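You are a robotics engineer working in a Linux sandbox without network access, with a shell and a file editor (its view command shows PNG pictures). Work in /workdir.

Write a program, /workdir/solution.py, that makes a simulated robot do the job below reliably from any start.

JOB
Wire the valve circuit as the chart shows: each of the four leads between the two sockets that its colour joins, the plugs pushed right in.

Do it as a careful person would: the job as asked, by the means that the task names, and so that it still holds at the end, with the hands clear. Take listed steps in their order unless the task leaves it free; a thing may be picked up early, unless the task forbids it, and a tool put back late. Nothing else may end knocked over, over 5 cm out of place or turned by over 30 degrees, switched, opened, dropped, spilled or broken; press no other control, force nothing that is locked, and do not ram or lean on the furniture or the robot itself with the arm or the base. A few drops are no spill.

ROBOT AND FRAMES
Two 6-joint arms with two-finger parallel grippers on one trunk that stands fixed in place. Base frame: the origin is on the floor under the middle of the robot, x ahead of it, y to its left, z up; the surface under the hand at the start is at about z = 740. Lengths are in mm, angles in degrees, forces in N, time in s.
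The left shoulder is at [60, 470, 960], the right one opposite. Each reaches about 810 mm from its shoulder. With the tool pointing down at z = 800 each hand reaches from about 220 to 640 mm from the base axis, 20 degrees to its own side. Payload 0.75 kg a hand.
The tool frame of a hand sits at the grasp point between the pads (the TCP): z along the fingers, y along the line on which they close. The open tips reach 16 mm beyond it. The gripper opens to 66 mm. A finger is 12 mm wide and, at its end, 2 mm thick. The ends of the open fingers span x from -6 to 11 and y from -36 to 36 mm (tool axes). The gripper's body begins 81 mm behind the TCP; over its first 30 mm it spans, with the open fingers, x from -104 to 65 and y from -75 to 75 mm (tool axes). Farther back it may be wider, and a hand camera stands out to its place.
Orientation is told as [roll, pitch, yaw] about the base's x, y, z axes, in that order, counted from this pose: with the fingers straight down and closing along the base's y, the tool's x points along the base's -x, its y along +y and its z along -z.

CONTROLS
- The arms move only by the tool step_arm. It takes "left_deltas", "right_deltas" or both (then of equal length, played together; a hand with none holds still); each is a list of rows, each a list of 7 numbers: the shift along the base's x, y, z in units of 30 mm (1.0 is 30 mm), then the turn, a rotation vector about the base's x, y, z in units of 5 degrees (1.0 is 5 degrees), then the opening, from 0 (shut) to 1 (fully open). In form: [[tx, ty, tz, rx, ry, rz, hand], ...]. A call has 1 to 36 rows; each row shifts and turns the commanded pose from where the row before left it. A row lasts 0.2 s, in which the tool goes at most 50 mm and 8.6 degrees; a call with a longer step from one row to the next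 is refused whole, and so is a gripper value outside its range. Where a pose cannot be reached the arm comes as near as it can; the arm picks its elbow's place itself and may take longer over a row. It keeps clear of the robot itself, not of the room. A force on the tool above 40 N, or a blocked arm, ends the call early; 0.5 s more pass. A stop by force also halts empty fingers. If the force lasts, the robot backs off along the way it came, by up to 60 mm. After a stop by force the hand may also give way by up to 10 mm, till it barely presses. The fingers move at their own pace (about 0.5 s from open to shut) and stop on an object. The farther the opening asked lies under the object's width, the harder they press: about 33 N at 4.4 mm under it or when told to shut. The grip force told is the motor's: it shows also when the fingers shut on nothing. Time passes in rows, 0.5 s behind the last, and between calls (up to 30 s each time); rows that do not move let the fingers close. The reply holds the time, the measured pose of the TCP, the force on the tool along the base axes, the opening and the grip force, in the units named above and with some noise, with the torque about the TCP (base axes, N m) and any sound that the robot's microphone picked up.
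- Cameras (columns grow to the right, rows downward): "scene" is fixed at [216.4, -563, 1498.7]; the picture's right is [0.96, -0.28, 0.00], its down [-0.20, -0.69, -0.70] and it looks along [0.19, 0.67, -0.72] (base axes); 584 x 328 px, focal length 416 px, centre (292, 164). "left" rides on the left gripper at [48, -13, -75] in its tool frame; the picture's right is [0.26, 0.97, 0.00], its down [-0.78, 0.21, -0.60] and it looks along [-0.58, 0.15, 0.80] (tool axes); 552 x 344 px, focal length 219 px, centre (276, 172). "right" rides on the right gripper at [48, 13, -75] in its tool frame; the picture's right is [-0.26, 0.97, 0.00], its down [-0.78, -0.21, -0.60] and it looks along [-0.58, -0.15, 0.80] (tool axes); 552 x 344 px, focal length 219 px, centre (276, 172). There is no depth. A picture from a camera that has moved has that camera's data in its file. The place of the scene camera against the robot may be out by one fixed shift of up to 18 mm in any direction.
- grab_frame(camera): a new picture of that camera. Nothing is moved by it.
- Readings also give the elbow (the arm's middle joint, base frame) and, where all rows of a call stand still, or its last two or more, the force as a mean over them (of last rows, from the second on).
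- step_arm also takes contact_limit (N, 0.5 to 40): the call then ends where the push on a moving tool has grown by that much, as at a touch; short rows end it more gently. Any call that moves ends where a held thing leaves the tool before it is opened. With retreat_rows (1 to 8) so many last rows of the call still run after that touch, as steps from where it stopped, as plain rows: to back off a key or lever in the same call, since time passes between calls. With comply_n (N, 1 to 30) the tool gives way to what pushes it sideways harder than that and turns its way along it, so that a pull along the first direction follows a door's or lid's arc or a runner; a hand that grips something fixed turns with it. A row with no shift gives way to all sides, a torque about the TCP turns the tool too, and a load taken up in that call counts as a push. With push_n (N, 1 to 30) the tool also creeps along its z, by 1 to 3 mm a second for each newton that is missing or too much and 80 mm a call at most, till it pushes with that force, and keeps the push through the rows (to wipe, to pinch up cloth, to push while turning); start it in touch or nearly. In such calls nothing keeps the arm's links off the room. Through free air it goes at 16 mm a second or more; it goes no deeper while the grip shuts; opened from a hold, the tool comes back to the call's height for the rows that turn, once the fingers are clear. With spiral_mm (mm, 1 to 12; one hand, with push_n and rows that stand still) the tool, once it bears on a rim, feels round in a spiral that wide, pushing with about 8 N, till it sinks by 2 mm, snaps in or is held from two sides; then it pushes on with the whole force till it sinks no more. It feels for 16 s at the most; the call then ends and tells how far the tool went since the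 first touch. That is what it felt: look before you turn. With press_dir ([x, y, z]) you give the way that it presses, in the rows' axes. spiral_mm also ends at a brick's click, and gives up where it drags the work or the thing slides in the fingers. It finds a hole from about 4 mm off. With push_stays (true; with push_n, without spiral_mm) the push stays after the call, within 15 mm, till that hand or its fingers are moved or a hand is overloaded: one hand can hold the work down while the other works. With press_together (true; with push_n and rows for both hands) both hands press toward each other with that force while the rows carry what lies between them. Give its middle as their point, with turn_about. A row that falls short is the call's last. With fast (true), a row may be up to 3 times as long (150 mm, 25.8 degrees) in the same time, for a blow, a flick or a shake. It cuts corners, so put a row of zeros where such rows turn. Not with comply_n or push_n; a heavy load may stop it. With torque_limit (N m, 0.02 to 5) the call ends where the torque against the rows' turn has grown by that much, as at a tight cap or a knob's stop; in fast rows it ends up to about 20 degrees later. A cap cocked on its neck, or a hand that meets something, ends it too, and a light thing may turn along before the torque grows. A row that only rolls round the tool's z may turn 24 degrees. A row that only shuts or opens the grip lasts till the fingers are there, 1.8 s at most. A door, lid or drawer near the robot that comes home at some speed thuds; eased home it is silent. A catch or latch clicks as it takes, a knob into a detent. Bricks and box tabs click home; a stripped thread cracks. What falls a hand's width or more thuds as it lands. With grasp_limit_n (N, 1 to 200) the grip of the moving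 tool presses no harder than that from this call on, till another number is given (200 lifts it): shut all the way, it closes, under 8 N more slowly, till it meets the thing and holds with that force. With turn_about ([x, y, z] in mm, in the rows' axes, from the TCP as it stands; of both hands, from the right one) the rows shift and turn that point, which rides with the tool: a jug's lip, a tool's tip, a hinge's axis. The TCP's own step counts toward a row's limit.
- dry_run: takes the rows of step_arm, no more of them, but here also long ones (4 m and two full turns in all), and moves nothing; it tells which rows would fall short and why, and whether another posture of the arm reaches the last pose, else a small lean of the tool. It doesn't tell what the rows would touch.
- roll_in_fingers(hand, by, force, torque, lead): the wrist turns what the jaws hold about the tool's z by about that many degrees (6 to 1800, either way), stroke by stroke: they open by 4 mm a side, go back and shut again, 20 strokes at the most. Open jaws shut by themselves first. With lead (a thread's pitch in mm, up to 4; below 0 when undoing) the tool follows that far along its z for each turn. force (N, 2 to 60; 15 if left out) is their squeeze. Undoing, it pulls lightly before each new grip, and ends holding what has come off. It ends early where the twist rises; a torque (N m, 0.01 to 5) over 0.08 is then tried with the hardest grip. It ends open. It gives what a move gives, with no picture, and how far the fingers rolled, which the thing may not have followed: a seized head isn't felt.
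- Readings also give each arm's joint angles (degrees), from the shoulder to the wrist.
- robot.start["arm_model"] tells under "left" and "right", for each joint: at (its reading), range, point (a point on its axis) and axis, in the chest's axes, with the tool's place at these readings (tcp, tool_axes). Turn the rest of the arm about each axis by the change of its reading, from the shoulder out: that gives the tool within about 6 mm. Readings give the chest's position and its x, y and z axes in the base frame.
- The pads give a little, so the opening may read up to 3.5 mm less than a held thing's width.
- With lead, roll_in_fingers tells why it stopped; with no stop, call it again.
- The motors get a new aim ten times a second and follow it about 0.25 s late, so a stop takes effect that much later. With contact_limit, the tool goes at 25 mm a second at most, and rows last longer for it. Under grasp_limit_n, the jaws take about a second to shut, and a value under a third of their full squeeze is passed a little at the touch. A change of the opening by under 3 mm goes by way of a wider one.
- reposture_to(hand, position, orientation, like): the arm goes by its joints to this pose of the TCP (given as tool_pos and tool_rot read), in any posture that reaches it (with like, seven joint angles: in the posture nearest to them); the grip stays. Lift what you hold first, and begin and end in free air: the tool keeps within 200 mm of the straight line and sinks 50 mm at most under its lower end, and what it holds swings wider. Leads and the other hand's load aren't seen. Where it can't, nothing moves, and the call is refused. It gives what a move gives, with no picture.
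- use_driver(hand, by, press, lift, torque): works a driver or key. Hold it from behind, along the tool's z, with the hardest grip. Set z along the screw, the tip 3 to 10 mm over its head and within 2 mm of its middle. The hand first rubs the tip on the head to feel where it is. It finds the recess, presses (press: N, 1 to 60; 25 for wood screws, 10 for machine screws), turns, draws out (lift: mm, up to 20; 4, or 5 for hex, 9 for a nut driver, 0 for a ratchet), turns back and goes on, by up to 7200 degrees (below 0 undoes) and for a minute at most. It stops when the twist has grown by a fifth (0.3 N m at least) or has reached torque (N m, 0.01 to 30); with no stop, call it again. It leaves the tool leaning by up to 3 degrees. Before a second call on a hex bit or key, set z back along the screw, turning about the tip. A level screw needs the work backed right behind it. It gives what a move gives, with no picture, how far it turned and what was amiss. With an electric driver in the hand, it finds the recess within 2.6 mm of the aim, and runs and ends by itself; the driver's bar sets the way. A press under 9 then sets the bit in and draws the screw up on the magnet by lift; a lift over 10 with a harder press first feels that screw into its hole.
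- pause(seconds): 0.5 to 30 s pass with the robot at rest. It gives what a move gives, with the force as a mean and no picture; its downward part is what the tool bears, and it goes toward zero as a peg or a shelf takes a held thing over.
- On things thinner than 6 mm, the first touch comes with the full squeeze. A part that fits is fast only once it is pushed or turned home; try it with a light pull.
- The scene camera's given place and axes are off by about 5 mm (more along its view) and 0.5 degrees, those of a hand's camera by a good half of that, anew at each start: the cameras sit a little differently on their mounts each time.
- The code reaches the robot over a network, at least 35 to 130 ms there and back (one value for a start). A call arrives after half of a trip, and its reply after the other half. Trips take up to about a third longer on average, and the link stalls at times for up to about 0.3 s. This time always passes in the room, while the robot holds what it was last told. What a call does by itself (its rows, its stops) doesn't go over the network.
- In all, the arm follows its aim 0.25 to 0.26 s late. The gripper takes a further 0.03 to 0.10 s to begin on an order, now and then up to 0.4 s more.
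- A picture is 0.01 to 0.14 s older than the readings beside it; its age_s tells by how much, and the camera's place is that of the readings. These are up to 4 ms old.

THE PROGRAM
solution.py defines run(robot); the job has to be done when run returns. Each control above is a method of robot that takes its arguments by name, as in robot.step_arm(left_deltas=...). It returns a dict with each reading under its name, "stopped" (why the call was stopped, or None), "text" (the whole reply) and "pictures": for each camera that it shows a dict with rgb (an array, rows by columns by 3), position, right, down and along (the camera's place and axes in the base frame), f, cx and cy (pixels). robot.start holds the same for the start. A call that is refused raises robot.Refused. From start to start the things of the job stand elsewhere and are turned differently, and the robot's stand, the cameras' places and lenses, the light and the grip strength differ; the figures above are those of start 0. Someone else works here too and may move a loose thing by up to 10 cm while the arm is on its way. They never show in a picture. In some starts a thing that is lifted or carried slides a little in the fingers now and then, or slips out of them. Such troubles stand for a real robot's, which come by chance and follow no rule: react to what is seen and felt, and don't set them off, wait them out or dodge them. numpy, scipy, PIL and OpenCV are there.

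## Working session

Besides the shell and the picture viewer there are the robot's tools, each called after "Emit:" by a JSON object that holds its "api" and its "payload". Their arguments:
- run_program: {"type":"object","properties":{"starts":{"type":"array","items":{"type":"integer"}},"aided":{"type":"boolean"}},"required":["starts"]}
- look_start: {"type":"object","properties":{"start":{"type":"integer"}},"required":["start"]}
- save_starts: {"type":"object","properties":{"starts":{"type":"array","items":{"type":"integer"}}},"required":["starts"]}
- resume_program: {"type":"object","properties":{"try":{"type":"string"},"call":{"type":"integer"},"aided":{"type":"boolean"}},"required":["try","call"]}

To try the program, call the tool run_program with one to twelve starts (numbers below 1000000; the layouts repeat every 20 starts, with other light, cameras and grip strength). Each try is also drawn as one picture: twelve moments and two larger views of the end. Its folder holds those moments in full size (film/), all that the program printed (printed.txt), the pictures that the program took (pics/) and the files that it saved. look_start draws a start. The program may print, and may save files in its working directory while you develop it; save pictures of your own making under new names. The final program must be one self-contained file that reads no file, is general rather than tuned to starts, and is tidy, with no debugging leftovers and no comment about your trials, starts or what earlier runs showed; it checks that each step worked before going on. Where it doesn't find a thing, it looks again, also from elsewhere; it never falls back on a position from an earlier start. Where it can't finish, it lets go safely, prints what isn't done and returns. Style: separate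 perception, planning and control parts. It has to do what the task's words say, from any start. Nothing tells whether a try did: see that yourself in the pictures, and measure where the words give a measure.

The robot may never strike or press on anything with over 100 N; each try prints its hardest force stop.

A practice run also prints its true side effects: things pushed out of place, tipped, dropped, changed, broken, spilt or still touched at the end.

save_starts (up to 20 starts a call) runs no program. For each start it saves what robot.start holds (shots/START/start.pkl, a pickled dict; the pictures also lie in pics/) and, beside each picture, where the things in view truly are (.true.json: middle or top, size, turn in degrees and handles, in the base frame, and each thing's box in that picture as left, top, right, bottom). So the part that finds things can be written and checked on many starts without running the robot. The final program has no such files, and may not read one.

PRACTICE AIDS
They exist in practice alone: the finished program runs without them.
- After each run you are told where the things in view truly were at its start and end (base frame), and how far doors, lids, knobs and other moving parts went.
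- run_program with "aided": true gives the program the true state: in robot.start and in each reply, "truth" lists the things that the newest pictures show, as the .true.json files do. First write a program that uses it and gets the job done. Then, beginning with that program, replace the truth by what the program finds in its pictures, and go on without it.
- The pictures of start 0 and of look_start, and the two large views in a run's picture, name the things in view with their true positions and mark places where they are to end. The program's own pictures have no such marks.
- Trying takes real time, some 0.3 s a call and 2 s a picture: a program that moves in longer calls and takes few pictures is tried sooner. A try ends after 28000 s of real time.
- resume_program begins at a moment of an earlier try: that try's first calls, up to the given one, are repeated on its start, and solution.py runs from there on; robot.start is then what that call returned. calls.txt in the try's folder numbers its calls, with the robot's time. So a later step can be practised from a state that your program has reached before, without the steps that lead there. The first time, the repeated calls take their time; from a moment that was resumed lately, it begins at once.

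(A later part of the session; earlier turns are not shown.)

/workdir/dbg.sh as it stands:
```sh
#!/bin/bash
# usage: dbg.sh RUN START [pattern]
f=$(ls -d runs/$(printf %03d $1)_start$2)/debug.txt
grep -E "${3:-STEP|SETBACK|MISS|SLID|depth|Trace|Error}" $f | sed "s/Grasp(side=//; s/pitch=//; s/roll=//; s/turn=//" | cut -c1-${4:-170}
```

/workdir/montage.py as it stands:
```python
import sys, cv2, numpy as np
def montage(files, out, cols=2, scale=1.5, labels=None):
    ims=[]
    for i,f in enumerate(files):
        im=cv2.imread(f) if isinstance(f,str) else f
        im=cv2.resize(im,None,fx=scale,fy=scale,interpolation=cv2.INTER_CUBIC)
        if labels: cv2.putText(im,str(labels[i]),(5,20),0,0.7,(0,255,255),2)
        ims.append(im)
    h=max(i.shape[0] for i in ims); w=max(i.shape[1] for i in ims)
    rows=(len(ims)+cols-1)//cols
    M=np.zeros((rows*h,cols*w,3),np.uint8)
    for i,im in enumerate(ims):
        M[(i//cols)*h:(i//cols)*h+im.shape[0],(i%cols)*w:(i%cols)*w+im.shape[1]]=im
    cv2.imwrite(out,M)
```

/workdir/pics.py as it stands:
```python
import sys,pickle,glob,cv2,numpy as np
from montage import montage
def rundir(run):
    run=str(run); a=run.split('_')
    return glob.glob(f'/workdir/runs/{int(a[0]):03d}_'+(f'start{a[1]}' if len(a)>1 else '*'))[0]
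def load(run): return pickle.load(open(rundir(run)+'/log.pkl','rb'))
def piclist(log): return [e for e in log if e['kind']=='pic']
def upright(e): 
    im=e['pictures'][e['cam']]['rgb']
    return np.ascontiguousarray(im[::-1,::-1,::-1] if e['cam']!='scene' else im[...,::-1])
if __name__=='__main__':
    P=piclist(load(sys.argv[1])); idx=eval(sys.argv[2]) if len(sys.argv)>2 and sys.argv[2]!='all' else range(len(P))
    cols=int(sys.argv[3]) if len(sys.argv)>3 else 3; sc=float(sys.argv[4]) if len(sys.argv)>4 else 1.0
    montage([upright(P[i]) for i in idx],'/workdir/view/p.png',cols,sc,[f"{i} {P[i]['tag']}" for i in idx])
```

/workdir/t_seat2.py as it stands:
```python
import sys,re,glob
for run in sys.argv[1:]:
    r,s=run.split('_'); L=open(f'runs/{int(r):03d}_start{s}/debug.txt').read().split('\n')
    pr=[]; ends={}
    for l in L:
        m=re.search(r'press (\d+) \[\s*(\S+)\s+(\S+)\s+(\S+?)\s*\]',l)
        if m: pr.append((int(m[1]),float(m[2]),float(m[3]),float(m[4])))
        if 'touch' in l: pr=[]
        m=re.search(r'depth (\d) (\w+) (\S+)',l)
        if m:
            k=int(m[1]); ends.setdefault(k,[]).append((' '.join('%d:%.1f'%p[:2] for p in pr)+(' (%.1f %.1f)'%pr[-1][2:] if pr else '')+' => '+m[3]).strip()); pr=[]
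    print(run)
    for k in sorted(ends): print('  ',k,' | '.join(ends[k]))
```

Emit:
{"api": "run_program", "payload": {"starts": [117,104,148,163]}}

```text
start 117: the program ran to its end; ended at 468 s after 333 calls; force stops 0; side effects: none; picture: runs/022_start117/film.png
truly, at the start (base frame, mm): red lead middle [274.0, -66.0, 745.0]; red plug middle [400.0, -92.0, 746.0], turned -107.0 degrees; red plug middle [383.0, -132.0, 746.0], turned -112.0 degrees; black lead middle [267.0, 63.0, 743.0]; black plug middle [389.0, 105.0, 746.0], turned -82.0 degrees; black plug middle [396.0, 58.0, 746.0], turned -82.0 degrees; green lead middle [263.0, -226.0, 743.0]; green plug middle [388.0, -257.0, 746.0], turned -115.0 degrees; green plug middle [368.0, -301.0, 746.0], turned -115.0 degrees; blue lead middle [274.0, -24.0, 743.0]; blue plug middle [381.0, 13.0, 746.0], turned -95.0 degrees; blue plug middle [415.0, -23.0, 746.0], turned -81.0 degrees; end cap middle [280.0, 327.0, 764.0], turned -20.0 degrees; small piston middle [397.0, 329.0, 755.0], turned -90.0 degrees; coil spring middle [443.0, 329.0, 752.0], turned 50.0 degrees; wiring chart middle [706.0, -80.0, 893.0], turned -84.0 degrees
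truly, at the end (base frame, mm): red lead middle [352.0, 55.0, 761.0]; red plug middle [462.0, -12.0, 780.0], turned -90.0 degrees; red plug middle [462.0, 114.0, 780.0], turned -90.0 degrees; black lead middle [345.0, -38.0, 759.0]; black plug middle [462.0, 61.0, 780.0], turned -90.0 degrees; black plug middle [462.0, -137.0, 780.0], turned -90.0 degrees; green lead middle [338.0, -225.0, 758.0]; green plug middle [462.0, -189.0, 780.0], turned -90.0 degrees; green plug middle [462.0, -262.0, 780.0], turned -90.0 degrees; blue lead middle [352.0, -186.0, 763.0]; blue plug middle [462.0, -64.0, 780.0], turned -90.0 degrees; blue plug middle [462.0, -314.0, 780.0], turned -90.0 degrees; end cap middle [280.0, 385.0, 764.0], turned -55.0 degrees; end cap middle [280.0, 327.0, 764.0], turned -20.0 degrees; end cap middle [280.0, 443.0, 764.0], turned -90.0 degrees; cap stand middle [280.0, 385.0, 752.0], turned -90.0 degrees
All eight plugs are right in.

start 104: the program ran to its end; ended at 545 s after 362 calls; force stops 0; side effects: none; picture: runs/022_start104/film.png
truly, at the start (base frame, mm): red lead middle [268.0, -24.0, 744.0]; red plug middle [400.0, -45.0, 747.0], turned -102.0 degrees; red plug middle [376.0, -85.0, 746.0], turned -108.0 degrees; black lead middle [398.0, 237.0, 743.0]; black plug middle [496.0, 321.0, 746.0], turned -60.0 degrees; black plug middle [520.0, 279.0, 746.0], turned -60.0 degrees; green lead middle [266.0, -270.0, 743.0]; green plug middle [366.0, -188.0, 746.0], turned -61.0 degrees; green plug middle [389.0, -230.0, 746.0], turned -61.0 degrees; blue lead middle [289.0, 9.0, 744.0]; blue plug middle [401.0, 72.0, 746.0], turned -72.0 degrees; blue plug middle [417.0, 27.0, 746.0], turned -70.0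 degrees; end cap middle [330.0, 427.0, 764.0], turned -20.0 degrees; small piston middle [447.0, 429.0, 755.0], turned -90.0 degrees; wiring chart middle [734.0, 18.0, 893.0], turned -96.0 degrees
truly, at the end (base frame, mm): red lead middle [443.0, 84.0, 769.0]; red plug middle [512.0, 213.0, 780.0], turned 91.0 degrees; red plug middle [512.0, 88.0, 780.0], turned -87.0 degrees; black lead middle [394.0, 63.0, 761.0]; black plug middle [512.0, 162.0, 780.0], turned -91.0 degrees; black plug middle [512.0, -37.0, 780.0], turned -90.0 degrees; green lead middle [388.0, -120.0, 759.0]; green plug middle [512.0, -89.0, 780.0], turned -90.0 degrees; blue lead middle [435.0, -51.0, 772.0]; blue plug middle [512.0, 37.0, 780.0], turned -90.0 degrees; small parts tray middle [470.0, 475.0, 744.0], turned -90.0 degrees
Setback: the blue plug does not sit in the fingers.
All eight plugs are right in.

start 148: the program ran to its end; ended at 620 s after 428 calls; force stops 0; side effects: none; picture: runs/022_start148/film.png
truly, at the start (base frame, mm): red lead middle [280.0, -54.0, 745.0]; red plug middle [409.0, -40.0, 746.0], turned -95.0 degrees; red plug middle [403.0, -87.0, 747.0], turned -95.0 degrees; black lead middle [282.0, 77.0, 743.0]; black plug middle [394.0, 142.0, 746.0], turned -71.0 degrees; black plug middle [409.0, 96.0, 746.0], turned -71.0 degrees; green lead middle [270.0, -151.0, 743.0]; green plug middle [391.0, -195.0, 746.0], turned -120.0 degrees; green plug middle [367.0, -236.0, 746.0], turned -120.0 degrees; blue lead middle [369.0, -48.0, 743.0]; blue plug middle [480.0, 18.0, 746.0], turned -70.0 degrees; blue plug middle [496.0, -27.0, 746.0], turned -70.0 degrees; end cap middle [330.0, 377.0, 764.0], turned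 -20.0 degrees; small piston middle [447.0, 379.0, 755.0], turned -90.0 degrees; end cap middle [330.0, 435.0, 764.0], turned -55.0 degrees; cap stand middle [330.0, 435.0, 752.0], turned -90.0 degrees
truly, at the end (base frame, mm): red lead middle [441.0, 29.0, 763.0]; red plug middle [512.0, 163.0, 780.0], turned -89.0 degrees; red plug middle [512.0, 38.0, 780.0], turned -90.0 degrees; black lead middle [395.0, 8.0, 762.0]; black plug middle [512.0, 112.0, 780.0], turned -90.0 degrees; green lead middle [388.0, -170.0, 758.0]; blue lead middle [439.0, -115.0, 773.0]; blue plug middle [512.0, -263.0, 780.0], turned -91.0 degrees; blue plug middle [512.0, -14.0, 780.0], turned -90.0 degrees; small parts tray middle [470.0, 425.0, 744.0], turned -90.0 degrees; coil spring middle [493.0, 379.0, 752.0], turned 50.0 degrees
All eight plugs are right in.

start 163: the program ran to its end; ended at 584 s after 389 calls; force stops 0; side effects: none; picture: runs/022_start163/film.png
truly, at the start (base frame, mm): red lead middle [360.0, -72.0, 743.0]; red plug middle [476.0, -15.0, 746.0], turned -74.0 degrees; red plug middle [488.0, -61.0, 746.0], turned -74.0 degrees; black lead middle [273.0, 251.0, 743.0]; black plug middle [402.0, 242.0, 746.0], turned -105.0 degrees; black plug middle [389.0, 195.0, 746.0], turned -105.0 degrees; green lead middle [319.0, -204.0, 743.0]; green plug middle [446.0, -228.0, 746.0], turned -111.0 degrees; green plug middle [429.0, -272.0, 746.0], turned -111.0 degrees; blue lead middle [341.0, 155.0, 743.0]; blue plug middle [469.0, 173.0, 746.0], turned -93.0 degrees; blue plug middle [467.0, 125.0, 746.0], turned -93.0 degrees; end cap middle [330.0, 427.0, 764.0], turned -20.0 degrees; small piston middle [447.0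, 429.0, 755.0], turned -90.0 degrees; end cap middle [330.0, 485.0, 764.0], turned -55.0 degrees
truly, at the end (base frame, mm): red lead middle [389.0, 149.0, 760.0]; red plug middle [512.0, 213.0, 780.0], turned -90.0 degrees; red plug middle [512.0, 89.0, 780.0], turned -90.0 degrees; black lead middle [394.0, 62.0, 763.0]; black plug middle [512.0, 162.0, 780.0], turned -90.0 degrees; black plug middle [512.0, -36.0, 780.0], turned -90.0 degrees; green lead middle [388.0, -123.0, 759.0]; green plug middle [512.0, -88.0, 780.0], turned -90.0 degrees; green plug middle [513.0, -162.0, 780.0], turned -90.0 degrees; blue lead middle [425.0, -89.0, 769.0]; blue plug middle [512.0, -213.0, 780.0], turned -90.0 degrees; blue plug middle [512.0, 36.0, 780.0], turned -90.0 degrees; end cap middle [330.0, 427.0, 764.0], turned -20.0 degrees; end cap middle [330.0, 485.0, 764.0], turned -55.0 degrees; cap stand middle [330.0, 485.0, 752.0], turned -90.0 degrees; end cap middle [330.0, 543.0, 764.0], turned -90.0 degrees
All eight plugs are right in.
```

```bash
cd /workdir && python3 t_seat2.py 22_117 22_104 22_148 22_163; ./dbg.sh 22 104 "STEP|SETBACK|PULL|CROSS|MISS|shut|held" 170
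```

```text
22_117
   0 6:3.6 10:11.4 14:15.3 12:15.7 17:15.8 (1.2 0.4) => 16.80 | => 17.09
   1 6:5.6 10:12.1 14:17.0 12:16.3 17:16.4 (-0.2 -0.2) => 16.87 | => 16.81
   2 6:5.2 10:11.3 14:15.3 12:15.5 17:15.6 (0.6 0.2) => 16.58 | => 16.74
   3 6:5.2 10:11.8 14:16.1 12:16.3 17:16.4 (0.5 0.3) => 16.77 | => 16.94
   4 6:4.3 10:11.2 14:15.8 12:15.9 17:16.0 (-0.0 0.2) => 16.39 | => 16.11
   5 6:4.6 10:11.7 14:16.5 12:16.3 17:16.3 (-0.3 0.1) => 16.97 | => 16.64
   6 6:4.9 10:12.1 14:15.7 12:16.2 17:17.1 20:17.2 (0.1 0.7) => 16.95 | => 16.85
   7 6:4.7 10:11.6 14:16.0 12:16.2 17:16.3 (-0.1 0.3) => 16.82 | => 16.75
22_104
   0 6:5.4 10:12.0 14:16.8 12:16.2 17:16.3 (-0.5 -0.3) => 17.25 | => 17.10
   1 6:3.7 10:10.2 14:15.0 12:16.1 17:16.4 (-0.6 -0.2) => 16.80 | => 16.55
   2 6:3.8 10:10.7 14:14.3 12:14.8 17:15.4 20:15.5 (-0.8 -0.4) => 16.44 | => 16.71
   3 6:3.2 10:10.2 14:15.8 12:16.0 17:16.4 (-0.5 0.4) => 16.88 | => 16.98
   4 6:3.7 10:10.6 14:16.0 12:16.4 17:16.8 20:16.9 (-0.2 0.5) => 16.34 | => 16.33
   5 6:4.5 10:12.6 14:16.9 12:16.6 17:16.7 (-1.5 -0.4) => 17.23 | => 16.95
   6 6:3.9 10:11.9 14:16.5 12:17.1 17:17.2 (-0.9 -0.4) => 17.26 | => 16.98
   7 6:4.5 10:12.1 14:16.8 12:16.1 17:16.3 (-1.3 -0.2) => 16.99 | => 16.86
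22_148
   0 6:6.0 10:12.9 14:17.5 12:16.5 17:16.5 (-0.5 0.3) => 17.11 | => 16.89
   1 6:7.4 10:13.3 14:17.4 12:16.2 17:16.4 (-0.5 0.1) => 16.72 | => 16.45
   2 6:3.5 10:11.0 14:15.9 12:15.9 17:16.1 (-0.4 0.7) => 16.71 | => 16.72
   3 6:3.9 10:11.5 14:15.7 12:16.0 17:16.0 (-0.5 0.4) => 16.29 | => 16.82
   4 6:5.0 10:11.8 14:15.6 12:17.0 17:17.2 (-0.2 0.4) => 16.43 | => 16.25
   5 6:4.9 10:11.9 14:13.0 12:13.6 17:14.0 20:15.1 23:23.7 (0.2 7.4) => 14.80 | 12:16.3 17:17.0 20:17.8 23:19.5 (0.2 2.7) => 16.87 | => 16.70
   6 6:5.8 10:12.8 14:13.8 12:15.7 17:17.3 20:18.7 23:20.5 (0.1 3.8) => 16.38 | => 15.99
   7 6:5.4 10:11.9 14:12.9 12:15.1 17:16.2 20:17.5 23:24.3 (-0.3 7.4) => 16.33 | => 16.45
22_163
   0 6:4.5 10:11.2 14:15.5 12:15.6 17:15.7 (-0.4 -0.1) => 17.07 | => 16.67
   1 6:5.2 10:11.9 14:16.3 12:16.1 17:16.2 (-0.5 -0.1) => 16.11 | => 16.24
   2 6:3.2 10:9.8 14:15.1 12:15.3 17:15.4 (-0.1 -0.2) => 16.16 | => 16.82
   3 6:6.4 10:11.1 14:15.1 12:15.3 17:15.4 (-0.5 -0.2) => 16.65 | => 16.57
   4 6:4.9 10:10.5 14:15.7 12:15.9 17:16.0 (-0.8 -0.0) => 16.40 | => 16.46
   5 6:5.2 10:10.9 14:15.3 12:15.5 17:15.2 (0.3 0.6) => 16.52 | => 16.65
   6 6:6.4 10:13.3 14:15.7 12:15.7 17:15.7 (0.2 0.7) => 16.68 | => 16.56
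   7 6:3.9 10:10.4 14:15.3 12:15.3 17:15.3 (-0.2 0.3) => 16.60 | => 16.56
[16 p6 t26] STEP blue [-125.4   70.3] 18 'left', -12.0, 0.0, 0.0) None 0.90 ([-140.  302.] 0)
[25 p9 t38] shut 11.60
[35 p11 t53] STEP blue [-97.8   9.8] -23 'left', -12.0, 0.0, 0.0) None 1.90 ([-80. 262.] 25)
[44 p14 t65] shut 11.70
[53 p15 t80] STEP red [-126.5  -45.3] -11 'left', -20.0, 0.0, 0.0) 0 1.10 None
[55 p16 t84] STEP red [-130.2  -43.4] -49 'left', -20.0, 0.0, 0.0) 0 0.40 None
[64 p19 t96] shut 11.60
[67 p20 t102] held ([ 1.  -0.1 -2.4  0.1  2.3  0.5] 0.46)
[69 p21 t103] held ([-0.   0.1 -0.3 -0.1 -1.3 -0.6] 0.51)
[85 p22 t127] STEP red [-150.8  -82.8] -18 'left', -20.0, -10.0, 0.0) 2 1.60 None
[87 p23 t131] STEP red [-165.8  -43.2] -87 'left', -20.0, 0.0, 0.0) 2 0.30 None
[96 p26 t143] shut 11.80
[99 p27 t149] held ([ 0.4 -0.1 -2.9  0.   0.8  0.4] 0.49)
[101 p28 t150] held ([ 0.4 -0.1 -0.9 -0.   0.7 -0.1] 0.50)
[118 p29 t177] STEP green [-160.3 -188.5] 31 'right', -12.0, 0.0, 0.0) 5 0.20 None
[128 p32 t193] shut 12.10
[131 p33 t197] held ([-0.1  0.6 -0.7  0.  -1.5 -0.1] 0.46)
[133 p34 t199] held ([ 0.3  0.1 -0.4  0.   0.8 -0.1] 0.42)
[151 p35 t226] STEP green [-136.7 -230.4] 28 'right', -12.0, 0.0, 0.0) 6 0.00 None
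[153 p36 t229] STEP green [-122.6 -238.8] -44 'right', -12.0, 0.0, 0.0) 6 0.00 None
[162 p39 t241] shut 11.70
[165 p40 t245] held ([-0.1  0.9  0.3  0.   1.4  0.3] 0.47)
[167 p41 t247] held ([ 0.4  0.1 -0.7  0.   1.5  0.1] 0.44)
[186 p43 t278] STEP blue [-77.5 264.2] 37 'left', -12.0, 0.0, 0.0) 7 1.00 ([-170.  -10.] 0)
[195 p46 t290] shut 11.50
[203 p47 t303] STEP blue [-142.9  303.1] 53 'left', -20.0, 0.0, 0.0) 3 0.70 None
[212 p50 t316] shut 11.70
[215 p51 t321] held ([ 0.7 -0.1 -1.2 -0.1  0.8 -0.3] 0.54)
[217 p52 t323] held ([ 0.4 -0.2 -0.9  0.   0.9  0.2] 0.47)
[233 p53 t348] STEP blue [-142.    -9.2] -42 'right', -12.0, 10.0, 0.0) 7 0.80 None
[236 p54 t357] STEP blue [-107.5   17.5] 5 'right', -20.0, 0.0, 0.0) 7 0.90 None
[245 p57 t368] shut 11.80
[248 p58 t373] held ([ 0.2 -0.2 -1.5 -0.1  8.9 -0.3] 0.18)
[248 p58 t373] SETBACK the blue plug does not sit in the fingers
[255 p59 t384] STEP blue [-107.2   11.2] 31 'right', -20.0, 0.0, 0.0) 7 0.30 None
[264 p62 t396] shut 11.60
[267 p63 t400] held ([ 0.6  0.8 -2.3 -0.1  1.2 -0.9] 0.46)
[269 p64 t402] held ([ 0.4  0.3 -0.9 -0.1 -0.2 -0.7] 0.50)
[285 p65 t425] STEP black [-11.2 274.1] 29 'left', -20.0, -10.0, 0.0) 4 3.20 None
[295 p68 t441] shut 11.70
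[298 p69 t447] held ([ 0.3 -0.2 -0.7 -0.   1.6 -0. ] 0.46)
[300 p70 t448] held ([ 0.1 -0.1 -0.4  0.   0.4  0.1] 0.43)
[318 p71 t478] STEP black [-30.4 316.6] 30 'left', -12.0, 0.0, 0.0) 1 0.00 None
[322 p73 t485] STEP black [-53.1 272. ] 61 'left', -20.0, 0.0, 0.0) 1 0.30 None
[331 p76 t496] shut 11.90
[334 p77 t501] held ([ 0.7 -0.1 -0.6 -0.1  0.7 -0.7] 0.48)
[336 p78 t503] held ([ 0.3 -0.1 -0.7 -0.   0.8  0. ] 0.50)
```

View /workdir/runs/022_start104/film.png

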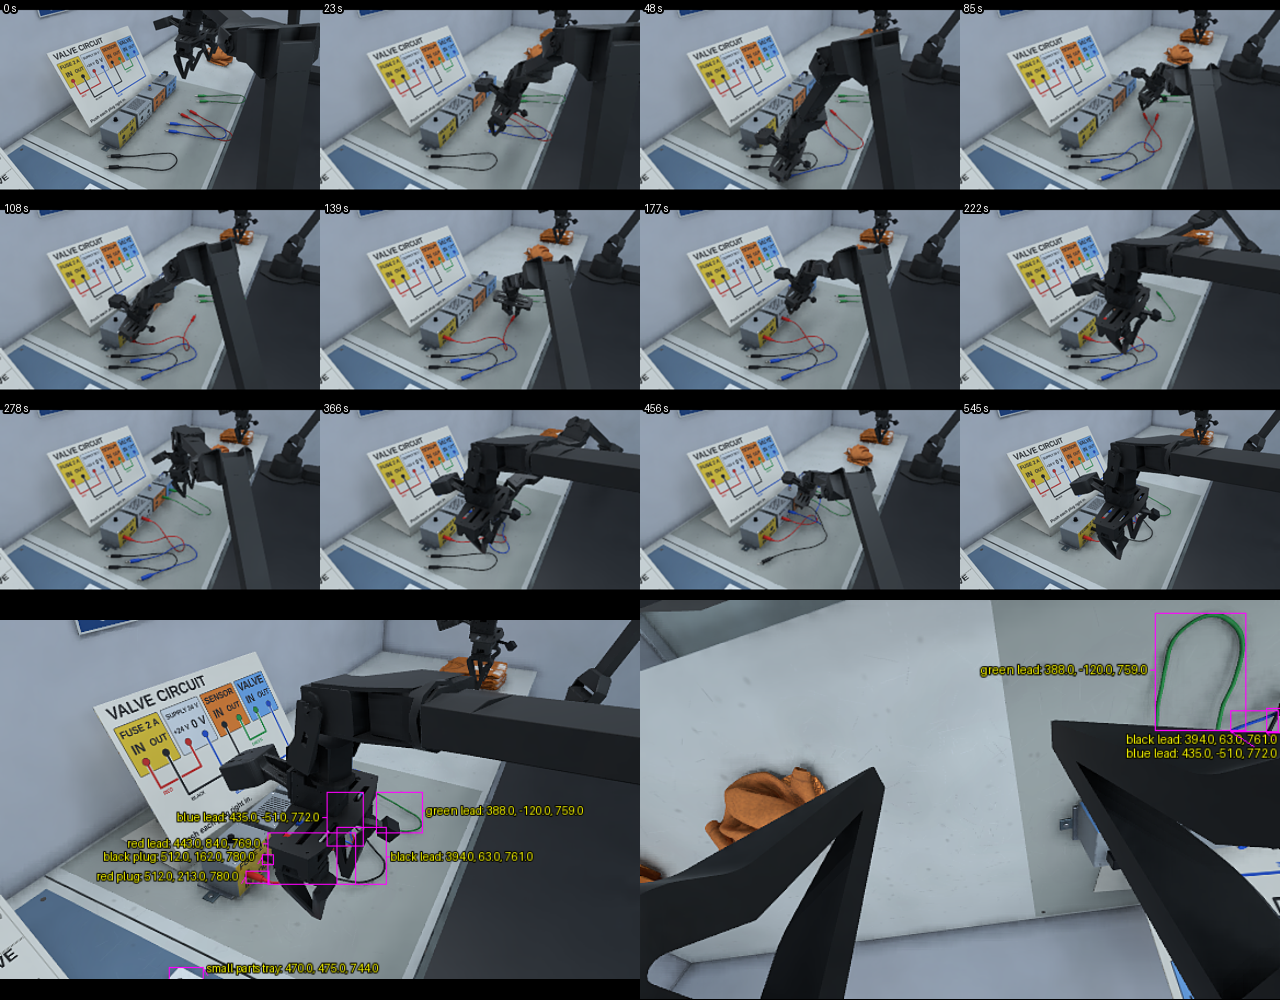

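```bash
cd /workdir && grep -n "STEP" runs/022_start148/debug.txt | cut -c1-160; awk '/STEP green/{f++} f>=1' runs/022_start148/debug.txt | grep -v "seen" | head -90 | cut -c1-170; cat t_force.py
```

```text
15:[16 p6 t26] STEP black [-129.9  186.5] 19 Grasp(side='left', pitch=-12.0, roll=0.0, turn=0.0) None 1.10 ([-90. 318.] 0)
26:[35 p11 t50] STEP black [-111.8  140.5] -27 Grasp(side='left', pitch=-12.0, roll=0.0, turn=0.0) None 1.20 ([-20. 310.] 0)
37:[55 p16 t78] STEP blue [-48.1  65.1] 20 Grasp(side='left', pitch=-12.0, roll=-10.0, turn=0.0) None 2.70 ([-70. 262.] 0)
48:[75 p21 t109] STEP blue [-32.   14.7] -10 Grasp(side='left', pitch=-28.0, roll=-10.0, turn=0.0) None 6.30 ([-190.  278.] 25)
57:[94 p25 t141] STEP red [-112.9   45.5] -33 Grasp(side='left', pitch=-12.0, roll=0.0, turn=0.0) 0 0.30 None
60:[96 p26 t144] STEP red [-107.    44.4] -48 Grasp(side='left', pitch=-20.0, roll=0.0, turn=0.0) 0 0.30 None
84:[126 p32 t184] STEP red [-134.   -11.2] -49 Grasp(side='left', pitch=-20.0, roll=0.0, turn=0.0) 2 1.10 None
109:[157 p38 t228] STEP green [-135.  -141.5] -30 Grasp(side='right', pitch=-12.0, roll=0.0, turn=0.0) 5 0.00 None
143:[205 p46 t297] STEP green [-158.9 -183. ] -31 Grasp(side='right', pitch=-12.0, roll=0.0, turn=0.0) 6 0.00 None
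146:[207 p47 t300] STEP green [-153.4 -196.9] -51 Grasp(side='right', pitch=-12.0, roll=0.0, turn=0.0) 6 0.00 None
176:[244 p54 t350] STEP blue [-63.4 260.6] 37 Grasp(side='left', pitch=-20.0, roll=0.0, turn=0.0) 7 1.80 ([-170.  -10.] -25)
181:[248 p56 t357] STEP blue [-74.5 258.5] 24 Grasp(side='left', pitch=-20.0, roll=0.0, turn=0.0) 7 1.70 ([-180.  -10.] -25)
190:[265 p60 t380] STEP blue [-172.9  303.7] 68 Grasp(side='left', pitch=-20.0, roll=0.0, turn=0.0) 3 1.70 None
193:[267 p61 t384] STEP blue [-176.2  282.9] 52 Grasp(side='left', pitch=-20.0, roll=0.0, turn=0.0) 3 1.70 None
218:[298 p67 t428] STEP blue [-177.2  -20.3] -57 Grasp(side='right', pitch=-12.0, roll=0.0, turn=0.0) 7 0.00 None
221:[301 p68 t436] STEP blue [-166.  -32.] -76 Grasp(side='right', pitch=-12.0, roll=0.0, turn=0.0) 7 0.00 None
250:[337 p75 t485] STEP black [-35.2 312.3] 15 Grasp(side='left', pitch=-20.0, roll=0.0, turn=0.0) 4 2.00 ([-170.  -10.] -25)
259:[354 p79 t510] STEP black [-80.1 329.5] 1 Grasp(side='left', pitch=-12.0, roll=0.0, turn=0.0) 1 0.10 None
262:[356 p80 t514] STEP black [-84.8 316.6] 53 Grasp(side='left', pitch=-12.0, roll=0.0, turn=0.0) 1 0.10 None
286:[386 p86 t555] STEP black [-170.1  -12. ] -64 Grasp(side='right', pitch=-12.0, roll=0.0, turn=0.0) 4 0.20 None
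[157 p38 t228] STEP green [-135.  -141.5] -30 Grasp(side='right', pitch=-12.0, roll=0.0, turn=0.0) 5 0.00 None
[160 p39 t235] look right (False [ 0.3  0.2 -0.   0.   0.   0.1] [-0.   0.3  0.1])
[162 p40 t237] look right (False [ 0.2  0.2  0.1  0.  -0.   0.1] [-0.1  0.3 -0. ])
[166 p41 t242] look right (False [ 0.2  0.3  0.3 -0.  -0.   0.1] [-0.1  0.2 -0.2])
[166 p41 t242] tips 0.31 [-0.5  0.3  0.3  0.1 -0.  -0.3]
[167 p41 t243] shut 11.50
[170 p42 t247] look right (False [-0.4  0.2 -0.4 -0.1  0.1  0.1] [0.2 0.1 0.1])
[170 p42 t247] held ([ 0.   0.4 -0.8  0.   0.4  0.1] 0.47)
[172 p43 t249] look right (False [-0.9  0.1  0.   0.   0.   0.2] [ 0.5  0.3 -0.2])
[172 p43 t249] held ([ 0.4  0.4 -0.6  0.   1.4 -0.1] 0.47)
[173 p43 t250] steer -14 [-14.5   2.2  -0.7]
[174 p43 t251] steer -8 [-9.8  0.4  0. ]
[175 p43 t252] steer -4 [-4.5 -0.7 -0.1]
[176 p43 t253] touch [ 1.2 -0.   0.6]
[177 p43 t255] press 6 [4.9 0.4 0.7]
[178 p43 t257] press 10 [11.9  0.7  2. ]
[179 p43 t258] press 14 [13.   0.7  1.8]
[182 p43 t263] regrip 12.00
[183 p43 t266] press 12 [13.6 -0.3  0.5]
[184 p43 t267] press 17 [14.  0.  1.]
[185 p43 t268] press 20 [15.1  0.1  1.4]
[186 p43 t270] press 23 [23.7  0.2  7.4]
[190 p44 t275] look right (False [-0.9  0.1  0.3 -0.1  0.1 -0.1] [ 0.7 -0.1 -0.3])
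[190 p44 t275] depth 5 green 14.80
[192 p45 t277] look right (False [-0.9  0.1  0.1 -0.1  0.1 -0.1] [ 0.7 -0.  -0.4])
[196 p45 t283] regrip 11.70
[197 p45 t286] press 12 [16.3 -0.3  0.5]
[198 p45 t287] press 17 [17.  -0.1  1.3]
[199 p45 t289] press 20 [17.8  0.3  1.7]
[200 p45 t290] press 23 [19.5  0.2  2.7]
[205 p46 t297] look right (False [-0.6  0.1  0.1 -0.1  0.1 -0. ] [ 0.5 -0.  -0.2])
[205 p46 t297] depth 5 green 16.87
[205 p46 t297] STEP green [-158.9 -183. ] -31 Grasp(side='right', pitch=-12.0, roll=0.0, turn=0.0) 6 0.00 None
[207 p47 t300] look right None
[207 p47 t300] STEP green [-153.4 -196.9] -51 Grasp(side='right', pitch=-12.0, roll=0.0, turn=0.0) 6 0.00 None
[209 p48 t302] look right None
[211 p49 t304] look right None
[215 p50 t308] look right None
[215 p50 t308] tips 0.64 [-1.6 -0.9  0.7 -0.3  0.  -0.2]
[216 p50 t310] shut 11.70
[219 p51 t314] look right (False [-0.1  0.4 -0.2  0.   0.   0.1] [0.1 0.5 0.2])
[219 p51 t314] held ([-0.9  0.5 -0.5  0.  -1.7  0.1] 0.43)
[221 p52 t316] look right (False [-0.4  0.2 -0.1  0.   0.   0.1] [0.3 0.3 0. ])
[221 p52 t316] held ([ 0.4  0.2 -0.8  0.   1.9  0.2] 0.44)
[222 p52 t317] steer -14 [-14.6   2.2  -0.3]
[223 p52 t318] steer -8 [-9.   0.2 -0.8]
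[224 p52 t319] steer -4 [-5.6  0.7 -0.8]
[225 p52 t320] steer -3 [-3.3 -1.1  0.2]
[226 p52 t321] steer -2 [-2.2 -0.2  0.3]
[227 p52 t322] touch [ 1.8  0.4 -0.2]
[228 p52 t324] press 6 [ 5.8 -0.2  0.3]
[229 p52 t326] press 10 [12.8  0.2  1.1]
[230 p52 t327] press 14 [13.8  0.4  1.1]
[233 p52 t331] regrip 11.80
[234 p52 t334] press 12 [15.7 -0.6  0.7]
[235 p52 t335] press 17 [17.3 -0.3  1.6]
[236 p52 t337] press 20 [18.7  0.1  2.5]
[237 p52 t338] press 23 [20.5  0.1  3.8]
[241 p53 t343] look right (False [-0.5  0.  -0.  -0.   0.   0.1] [ 0.4  0.1 -0. ])
[241 p53 t343] depth 6 green 16.38
[244 p54 t350] look left (False [ 0.5  0.2 -0.6  0.  -0.1  0.2] [-0.5  0.3  0.3])
[244 p54 t350] STEP blue [-63.4 260.6] 37 Grasp(side='left', pitch=-20.0, roll=0.0, turn=0.0) 7 1.80 ([-170.  -10.] -25)
[246 p55 t354] look left None
[248 p56 t357] look left (False [ 0.4  0.1 -0.4  0.  -0.   0.1] [-0.4  0.2  0.2])
[248 p56 t357] STEP blue [-74.5 258.5] 24 Grasp(side='left', pitch=-20.0, roll=0.0, turn=0.0) 7 1.70 ([-180.  -10.] -25)
[250 p57 t360] look left None
[252 p58 t362] look left None
[256 p59 t366] look left None
[256 p59 t366] tips -0.37 [ 0.5 -0.8 -0.3 -0.1 -0.3 -0.3]
[257 p59 t368] shut 11.80
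[265 p60 t380] look left (False [ 0.1  0.2  0.3 -0.1 -0.1  0.1] [-0.3  0.4 -0.4])
[265 p60 t380] STEP blue [-172.9  303.7] 68 Grasp(side='left', pitch=-20.0, roll=0.0, turn=0.0) 3 1.70 None
[267 p61 t384] look left None
[267 p61 t384] STEP blue [-176.2  282.9] 52 Grasp(side='left', pitch=-20.0, roll=0.0, turn=0.0) 3 1.70 None
[269 p62 t387] look left None
[271 p63 t389] look left None
[275 p64 t393] look left None
[275 p64 t393] tips -0.09 [-0.8 -0.3 -0.  -0.  -0.3 -0.1]
[276 p64 t395] shut 12.00
[279 p65 t400] look left (False [ 0.  -0.   0.3 -0.1 -0.1 -0. ] [-0.2 -0.2 -0.3])
[279 p65 t400] held ([ 1.  -0.3 -1.  -0.1  0.7 -0.6] 0.47)
[281 p66 t401] look left (False [-0.3  0.2 -0.1  0.1  0.   0. ] [ 0.3  0.3 -0.1])
[281 p66 t401] held ([ 0.4 -0.2 -0.9  0.   0.7  0.3] 0.52)
[282 p66 t402] steer -14 [-15.4  -3.6   1. ]
[283 p66 t404] steer -8 [-9. -0. -1.]
[284 p66 t405] steer -4 [-3.2 -1.1  0.5]
[285 p66 t406] steer -3 [-3.1  0.1 -0.7]
[286 p66 t407] touch [-0.7 -0.9 -0.9]
[287 p66 t409] press 6 [ 3.9 -0.5  1. ]
[288 p66 t411] press 10 [11.5 -0.5  1.1]
import sys
from pics import *
np.set_printoptions(precision=1,suppress=True,linewidth=220)
L=load(sys.argv[1])
for rng in sys.argv[2:]:
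    a,b=map(int,rng.split('-'))
    for i in range(a,b+1):
        e=L[i]; k=[s for s in ('left','right') if s+'_deltas' in str(e.get('args',{}).keys()) ]
        if not k: continue
        k=k[0]
        print(i,k,len(e['args'][k+'_deltas']),np.array(e[k+'_tool_pos']),np.array(e[k+'_wrist_force']),np.array(e[k+'_torque']),e[k+'_opening'],np.array(e[k+'_joint angles']),(e.get('stopped') or '')[:30])
```

```bash
cd /workdir && python3 pics.py 22_104 "[56,57,58,63,82,83]" 2 1.5
```

```text
(no output)
```

View /workdir/view/p.png

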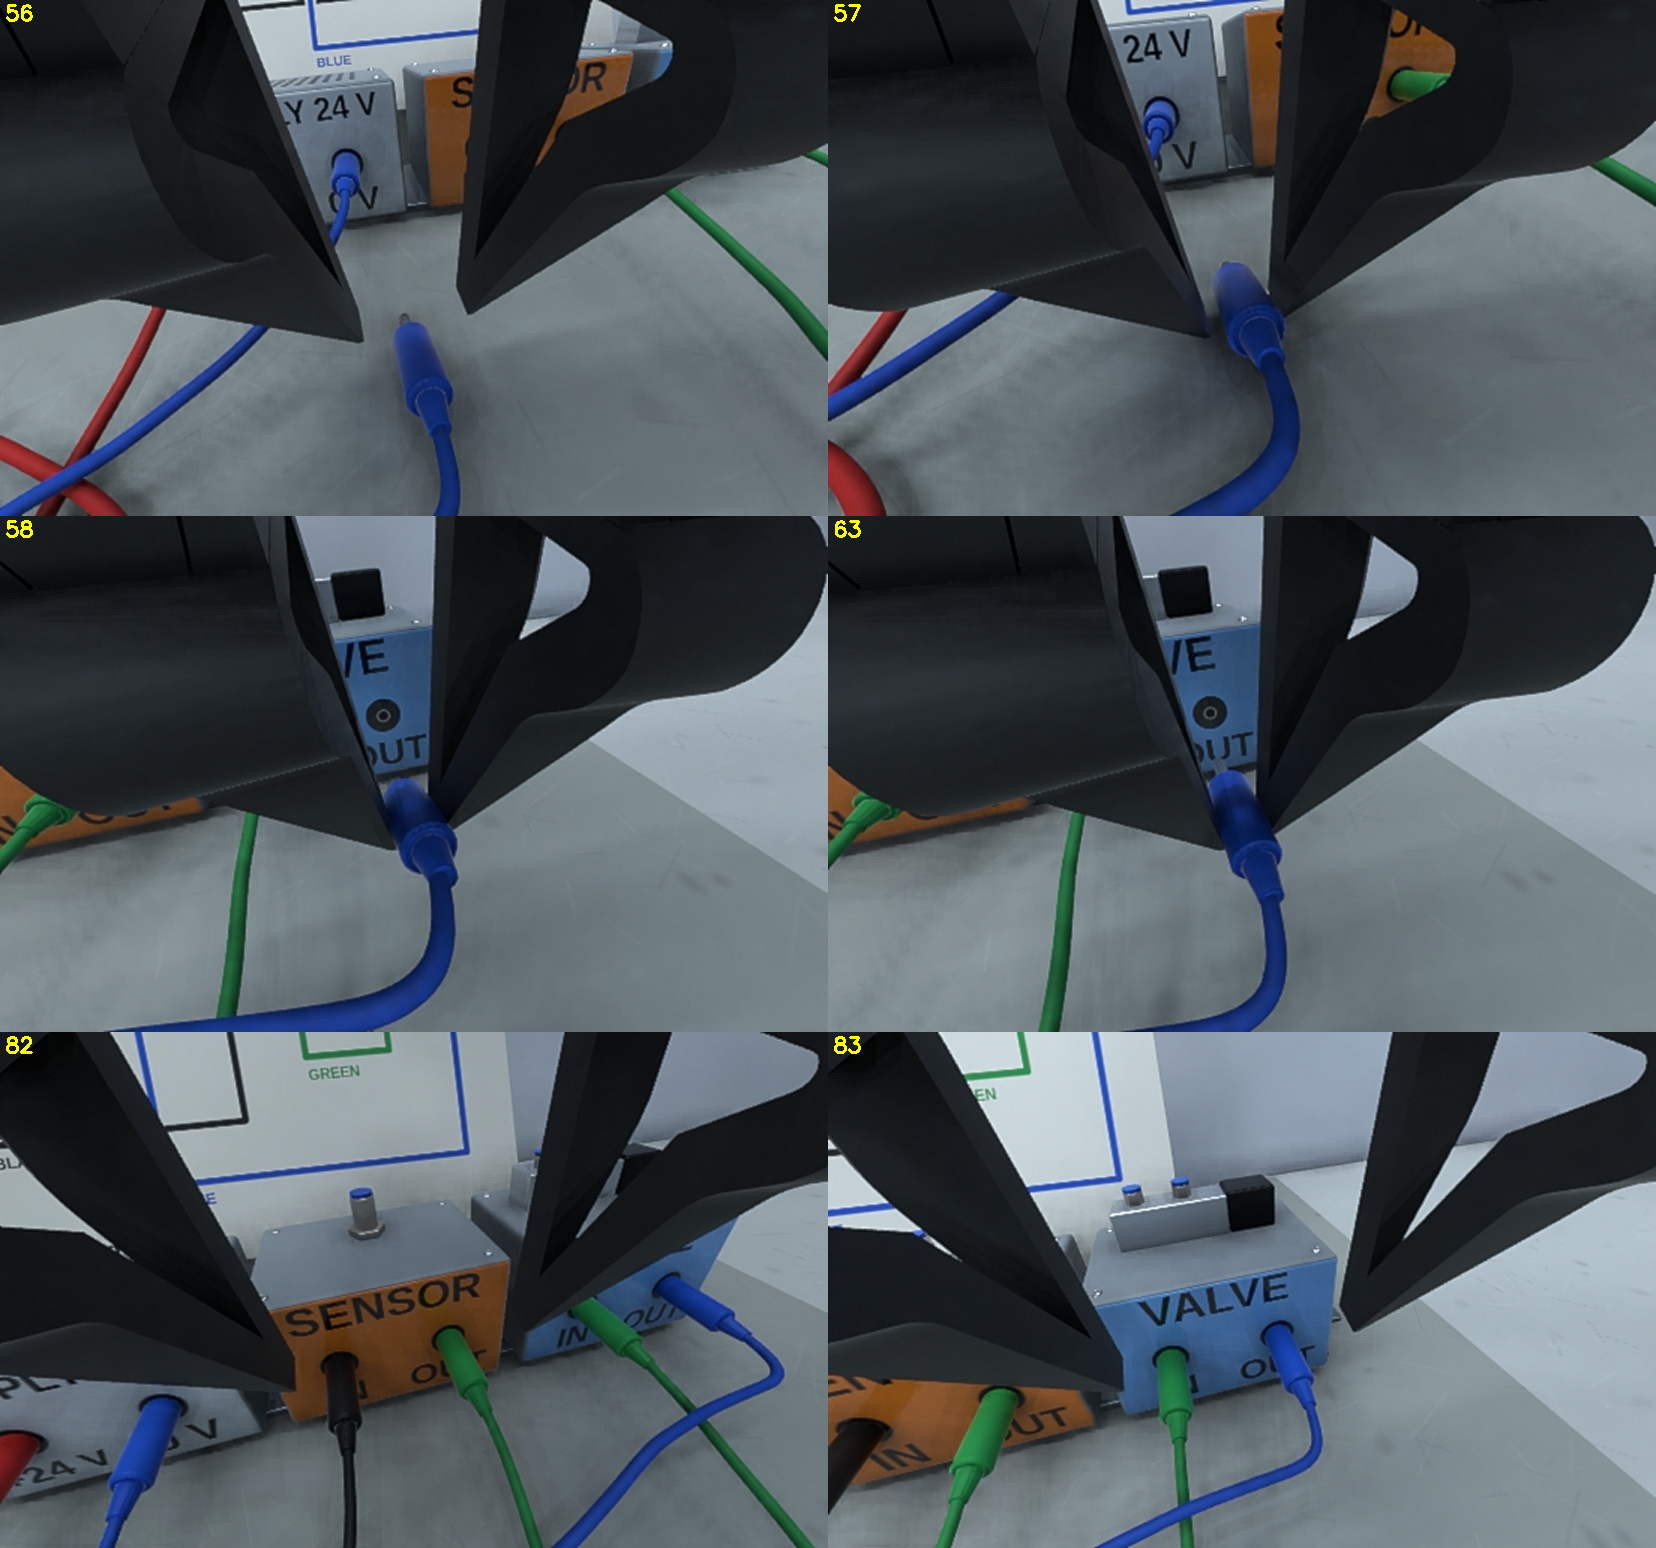

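```bash
cd /workdir && python3 t_force.py 22_148 175-189 195-202 226-239; python3 t_force.py 22_163 1-1 >/dev/null; for s in 117 104 148 163; do python3 - <<EOF
from pics import *
L=load('22_$s')
print($s,[ (k,max(e.get(k+'_grip_force',0) for e in L)) for k in ('left','right')])
EOF
done
```

```text
175 right 2 [ 487.5 -144.8  789.1] [-5.6 -5.   1.6] [ 0.  -0.1 -0.1] 11.5 [39.8 42.4  0.  79.2 -9.1 48.7 48.4] 
176 right 3 [ 493.2 -144.   789.8] [-6.8 -4.6  0.6] [ 0.  -0.1 -0.1] 11.5 [39.4 43.2  0.  77.5 -8.8 49.6 47.8] 
177 right 6 [ 497.  -143.4  790. ] [-7.9 -2.8 -1.8] [-0.1  0.2  0. ] 11.5 [39.2 43.8  0.  76.2 -8.7 50.4 47.6] 
178 right 6 [ 503.9 -142.9  791.2] [-18.1  -7.3  -1.6] [ 0.1  0.  -0. ] 11.5 [38.9 44.9  0.  73.7 -8.7 52.  47. ] 
179 right 5 [ 505.1 -142.8  791.3] [-23.2  -8.   -1.9] [0.2 0.1 0. ] 11.5 [38.8 45.5  0.  72.4 -8.7 53.3 46.6] 
180 right 5 [ 504.9 -142.9  791.3] [ 0.1 -0.3 -1.2] [-0.1 -0.1 -0. ] 11.5 [38.9 45.5  0.  72.4 -8.8 53.4 47. ] 
181 right 3 [ 505.5 -143.2  791.5] [ 1.7  0.9 -0.8] [-0.   0.   0.1] 19.8 [38.9 45.5  0.  72.4 -9.  53.3 47.1] 
182 right 3 [ 505.1 -143.3  791.7] [-1.6 -1.8  0.5] [ 0.1 -0.   0. ] 12.0 [38.8 45.5  0.  72.4 -8.7 53.5 47.1] 
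183 right 10 [ 505.7 -142.6  792.4] [-21.2  -6.9  -1.3] [0.1 0.1 0. ] 11.9 [38.8 45.9  0.  71.3 -8.6 54.8 46.7] 
184 right 5 [ 506.2 -142.3  793. ] [-23.9  -6.5  -1.1] [ 0.3  0.2 -0.1] 11.9 [38.8 46.2  0.  70.6 -8.6 55.5 46.4] 
185 right 4 [ 507.3 -142.1  793.4] [-22.4  -3.2  -3.7] [ 0.   0.4 -0.1] 11.9 [38.8 46.5  0.  70.  -8.6 56.1 46.2] 
186 right 4 [ 515.7 -142.3  798.7] [-21.6  -2.3  -6. ] [0.  0.1 0. ] 11.9 [38.4 46.6  0.  68.8 -9.2 56.1 45.9] 
187 right 6 [ 515.3 -142.6  798.7] [ 1.6  1.3 -2.6] [ 0.  -0.3  0.1] 11.7 [38.5 46.6  0.  68.8 -9.5 56.1 46.3] 
188 right 3 [ 515.3 -142.   798.5] [ 3.2  2.7 -1.2] [-0.1  0.1  0. ] 29.8 [38.5 46.6  0.  68.8 -9.3 56.1 46.3] 
189 right 7 [ 483.4 -141.7  846.5] [ 6.3  3.9 -2.5] [ 0. -0.  0.] 29.8 [40.7 37.7  0.  75.5 -9.3 58.8 48.5] 
195 right 4 [ 503.8 -143.9  786.3] [-5.4 -5.3  1.6] [-0.   0.1 -0.1] 29.8 [ 40.4  42.9   0.   80.2 -16.7  43.5  54. ] 
196 right 3 [ 504.1 -144.   786.4] [-6.8 -5.4  2.3] [ 0.  -0.1 -0.1] 11.7 [ 40.2  42.9   0.   80.  -16.1  43.5  53.6] 
197 right 9 [ 505.6 -144.5  787. ] [-15.8  -5.1  -0.8] [ 0.1  0.2 -0.1] 11.6 [ 40.1  43.1   0.   79.4 -15.8  44.2  52.8] 
198 right 5 [ 506.3 -144.5  787.9] [-19.2  -3.4  -1. ] [ 0.1  0.2 -0.1] 11.6 [ 40.   43.2   0.   79.  -15.6  44.5  52. ] 
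199 right 4 [ 507.1 -144.4  788.4] [-25.1  -5.6  -4.1] [ 0.2  0.  -0. ] 11.7 [ 40.   43.3   0.   78.7 -15.5  44.9  51.3] 
200 right 4 [ 508.8 -144.5  789.3] [-26.5  -5.4  -7.1] [ 0.3  0.1 -0.1] 11.7 [ 39.9  43.5   0.   78.2 -15.5  45.2  51.1] 
201 right 7 [ 508.7 -144.8  789.1] [3.6 3.1 0.4] [-0.1 -0.1 -0.1] 11.7 [ 39.9  43.4   0.   78.3 -15.4  45.2  51.1] 
202 right 3 [ 507.6 -146.3  788.8] [-2.3 -2.2 -0.5] [ 0.1  0.  -0. ] 30.0 [ 39.8  43.4   0.   78.3 -15.5  45.7  51.1] 
226 right 2 [ 489.7 -216.6  790.2] [-5.9 -3.   1.4] [ 0.1 -0.1 -0. ] 11.7 [32.5 36.1  0.  91.1 -7.2 43.  40.2] 
227 right 2 [ 493.7 -216.   789.7] [-5.4 -4.1  0.8] [ 0.  -0.  -0.1] 11.7 [32.3 36.7  0.  90.  -7.2 43.5 40. ] 
228 right 6 [ 497.7 -216.7  790.1] [-10.7  -2.4  -1.6] [ 0.1  0.1 -0.1] 11.7 [32.  37.   0.  89.2 -7.1 43.8 39.3] 
229 right 6 [ 504.7 -216.2  791.1] [-17.6  -3.7  -0.1] [ 0.1  0.1 -0.1] 11.7 [31.6 38.   0.  87.  -6.8 45.2 38.6] 
230 right 5 [ 505.7 -215.9  791.2] [-22.2  -5.6  -1.4] [ 0.1  0.1 -0.1] 11.7 [31.6 38.4  0.  86.3 -6.8 45.9 38.5] 
231 right 4 [ 505.6 -216.1  791. ] [2.3 0.8 1.7] [-0.1  0.  -0.1] 11.7 [31.6 38.4  0.  86.4 -6.9 45.8 38.5] 
232 right 3 [ 505.3 -216.3  791. ] [ 1.   0.8 -0.7] [-0.1  0.1  0. ] 19.8 [31.6 38.3  0.  86.4 -6.9 45.9 38.5] 
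233 right 3 [ 505.5 -216.4  791.1] [ 3.2  1.2 -0.4] [-0.1  0.1  0. ] 11.8 [31.6 38.3  0.  86.4 -6.9 45.9 38.5] 
234 right 8 [ 507.4 -216.3  791.7] [-15.6  -2.5  -1.5] [ 0.   0.3 -0.1] 11.8 [31.5 38.5  0.  85.9 -6.9 46.2 38.3] 
235 right 5 [ 509.  -216.   792.6] [-20.5  -3.2  -4.4] [ 0.1  0.2 -0.1] 11.8 [31.5 38.6  0.  85.5 -7.  46.4 38.3] 
236 right 4 [ 510.4 -215.7  793.4] [-26.7  -5.9  -6.2] [ 0.1  0.  -0.1] 11.7 [31.4 38.8  0.  85.  -7.  46.8 38. ] 
237 right 4 [ 512.2 -215.8  794.6] [-25.9  -3.6  -7.1] [ 0.1  0.4 -0.2] 11.8 [31.4 38.8  0.  84.8 -7.3 46.8 37.9] 
238 right 6 [ 512.3 -216.2  794.5] [ 3.2  2.  -0.3] [-0.1  0.  -0. ] 11.7 [31.4 38.8  0.  84.8 -7.4 46.8 38. ] 
239 right 3 [ 511.3 -216.8  794.3] [-2.7 -1.3 -0.5] [ 0.  -0.1 -0. ] 29.7 [31.4 38.8  0.  84.8 -7.4 47.1 38. ] 
117 [('left', 22.5), ('right', 22.8)]
104 [('left', 33.7), ('right', 33.7)]
148 [('left', 22.9), ('right', 22.9)]
163 [('left', 33.8), ('right', 33.9)]
```

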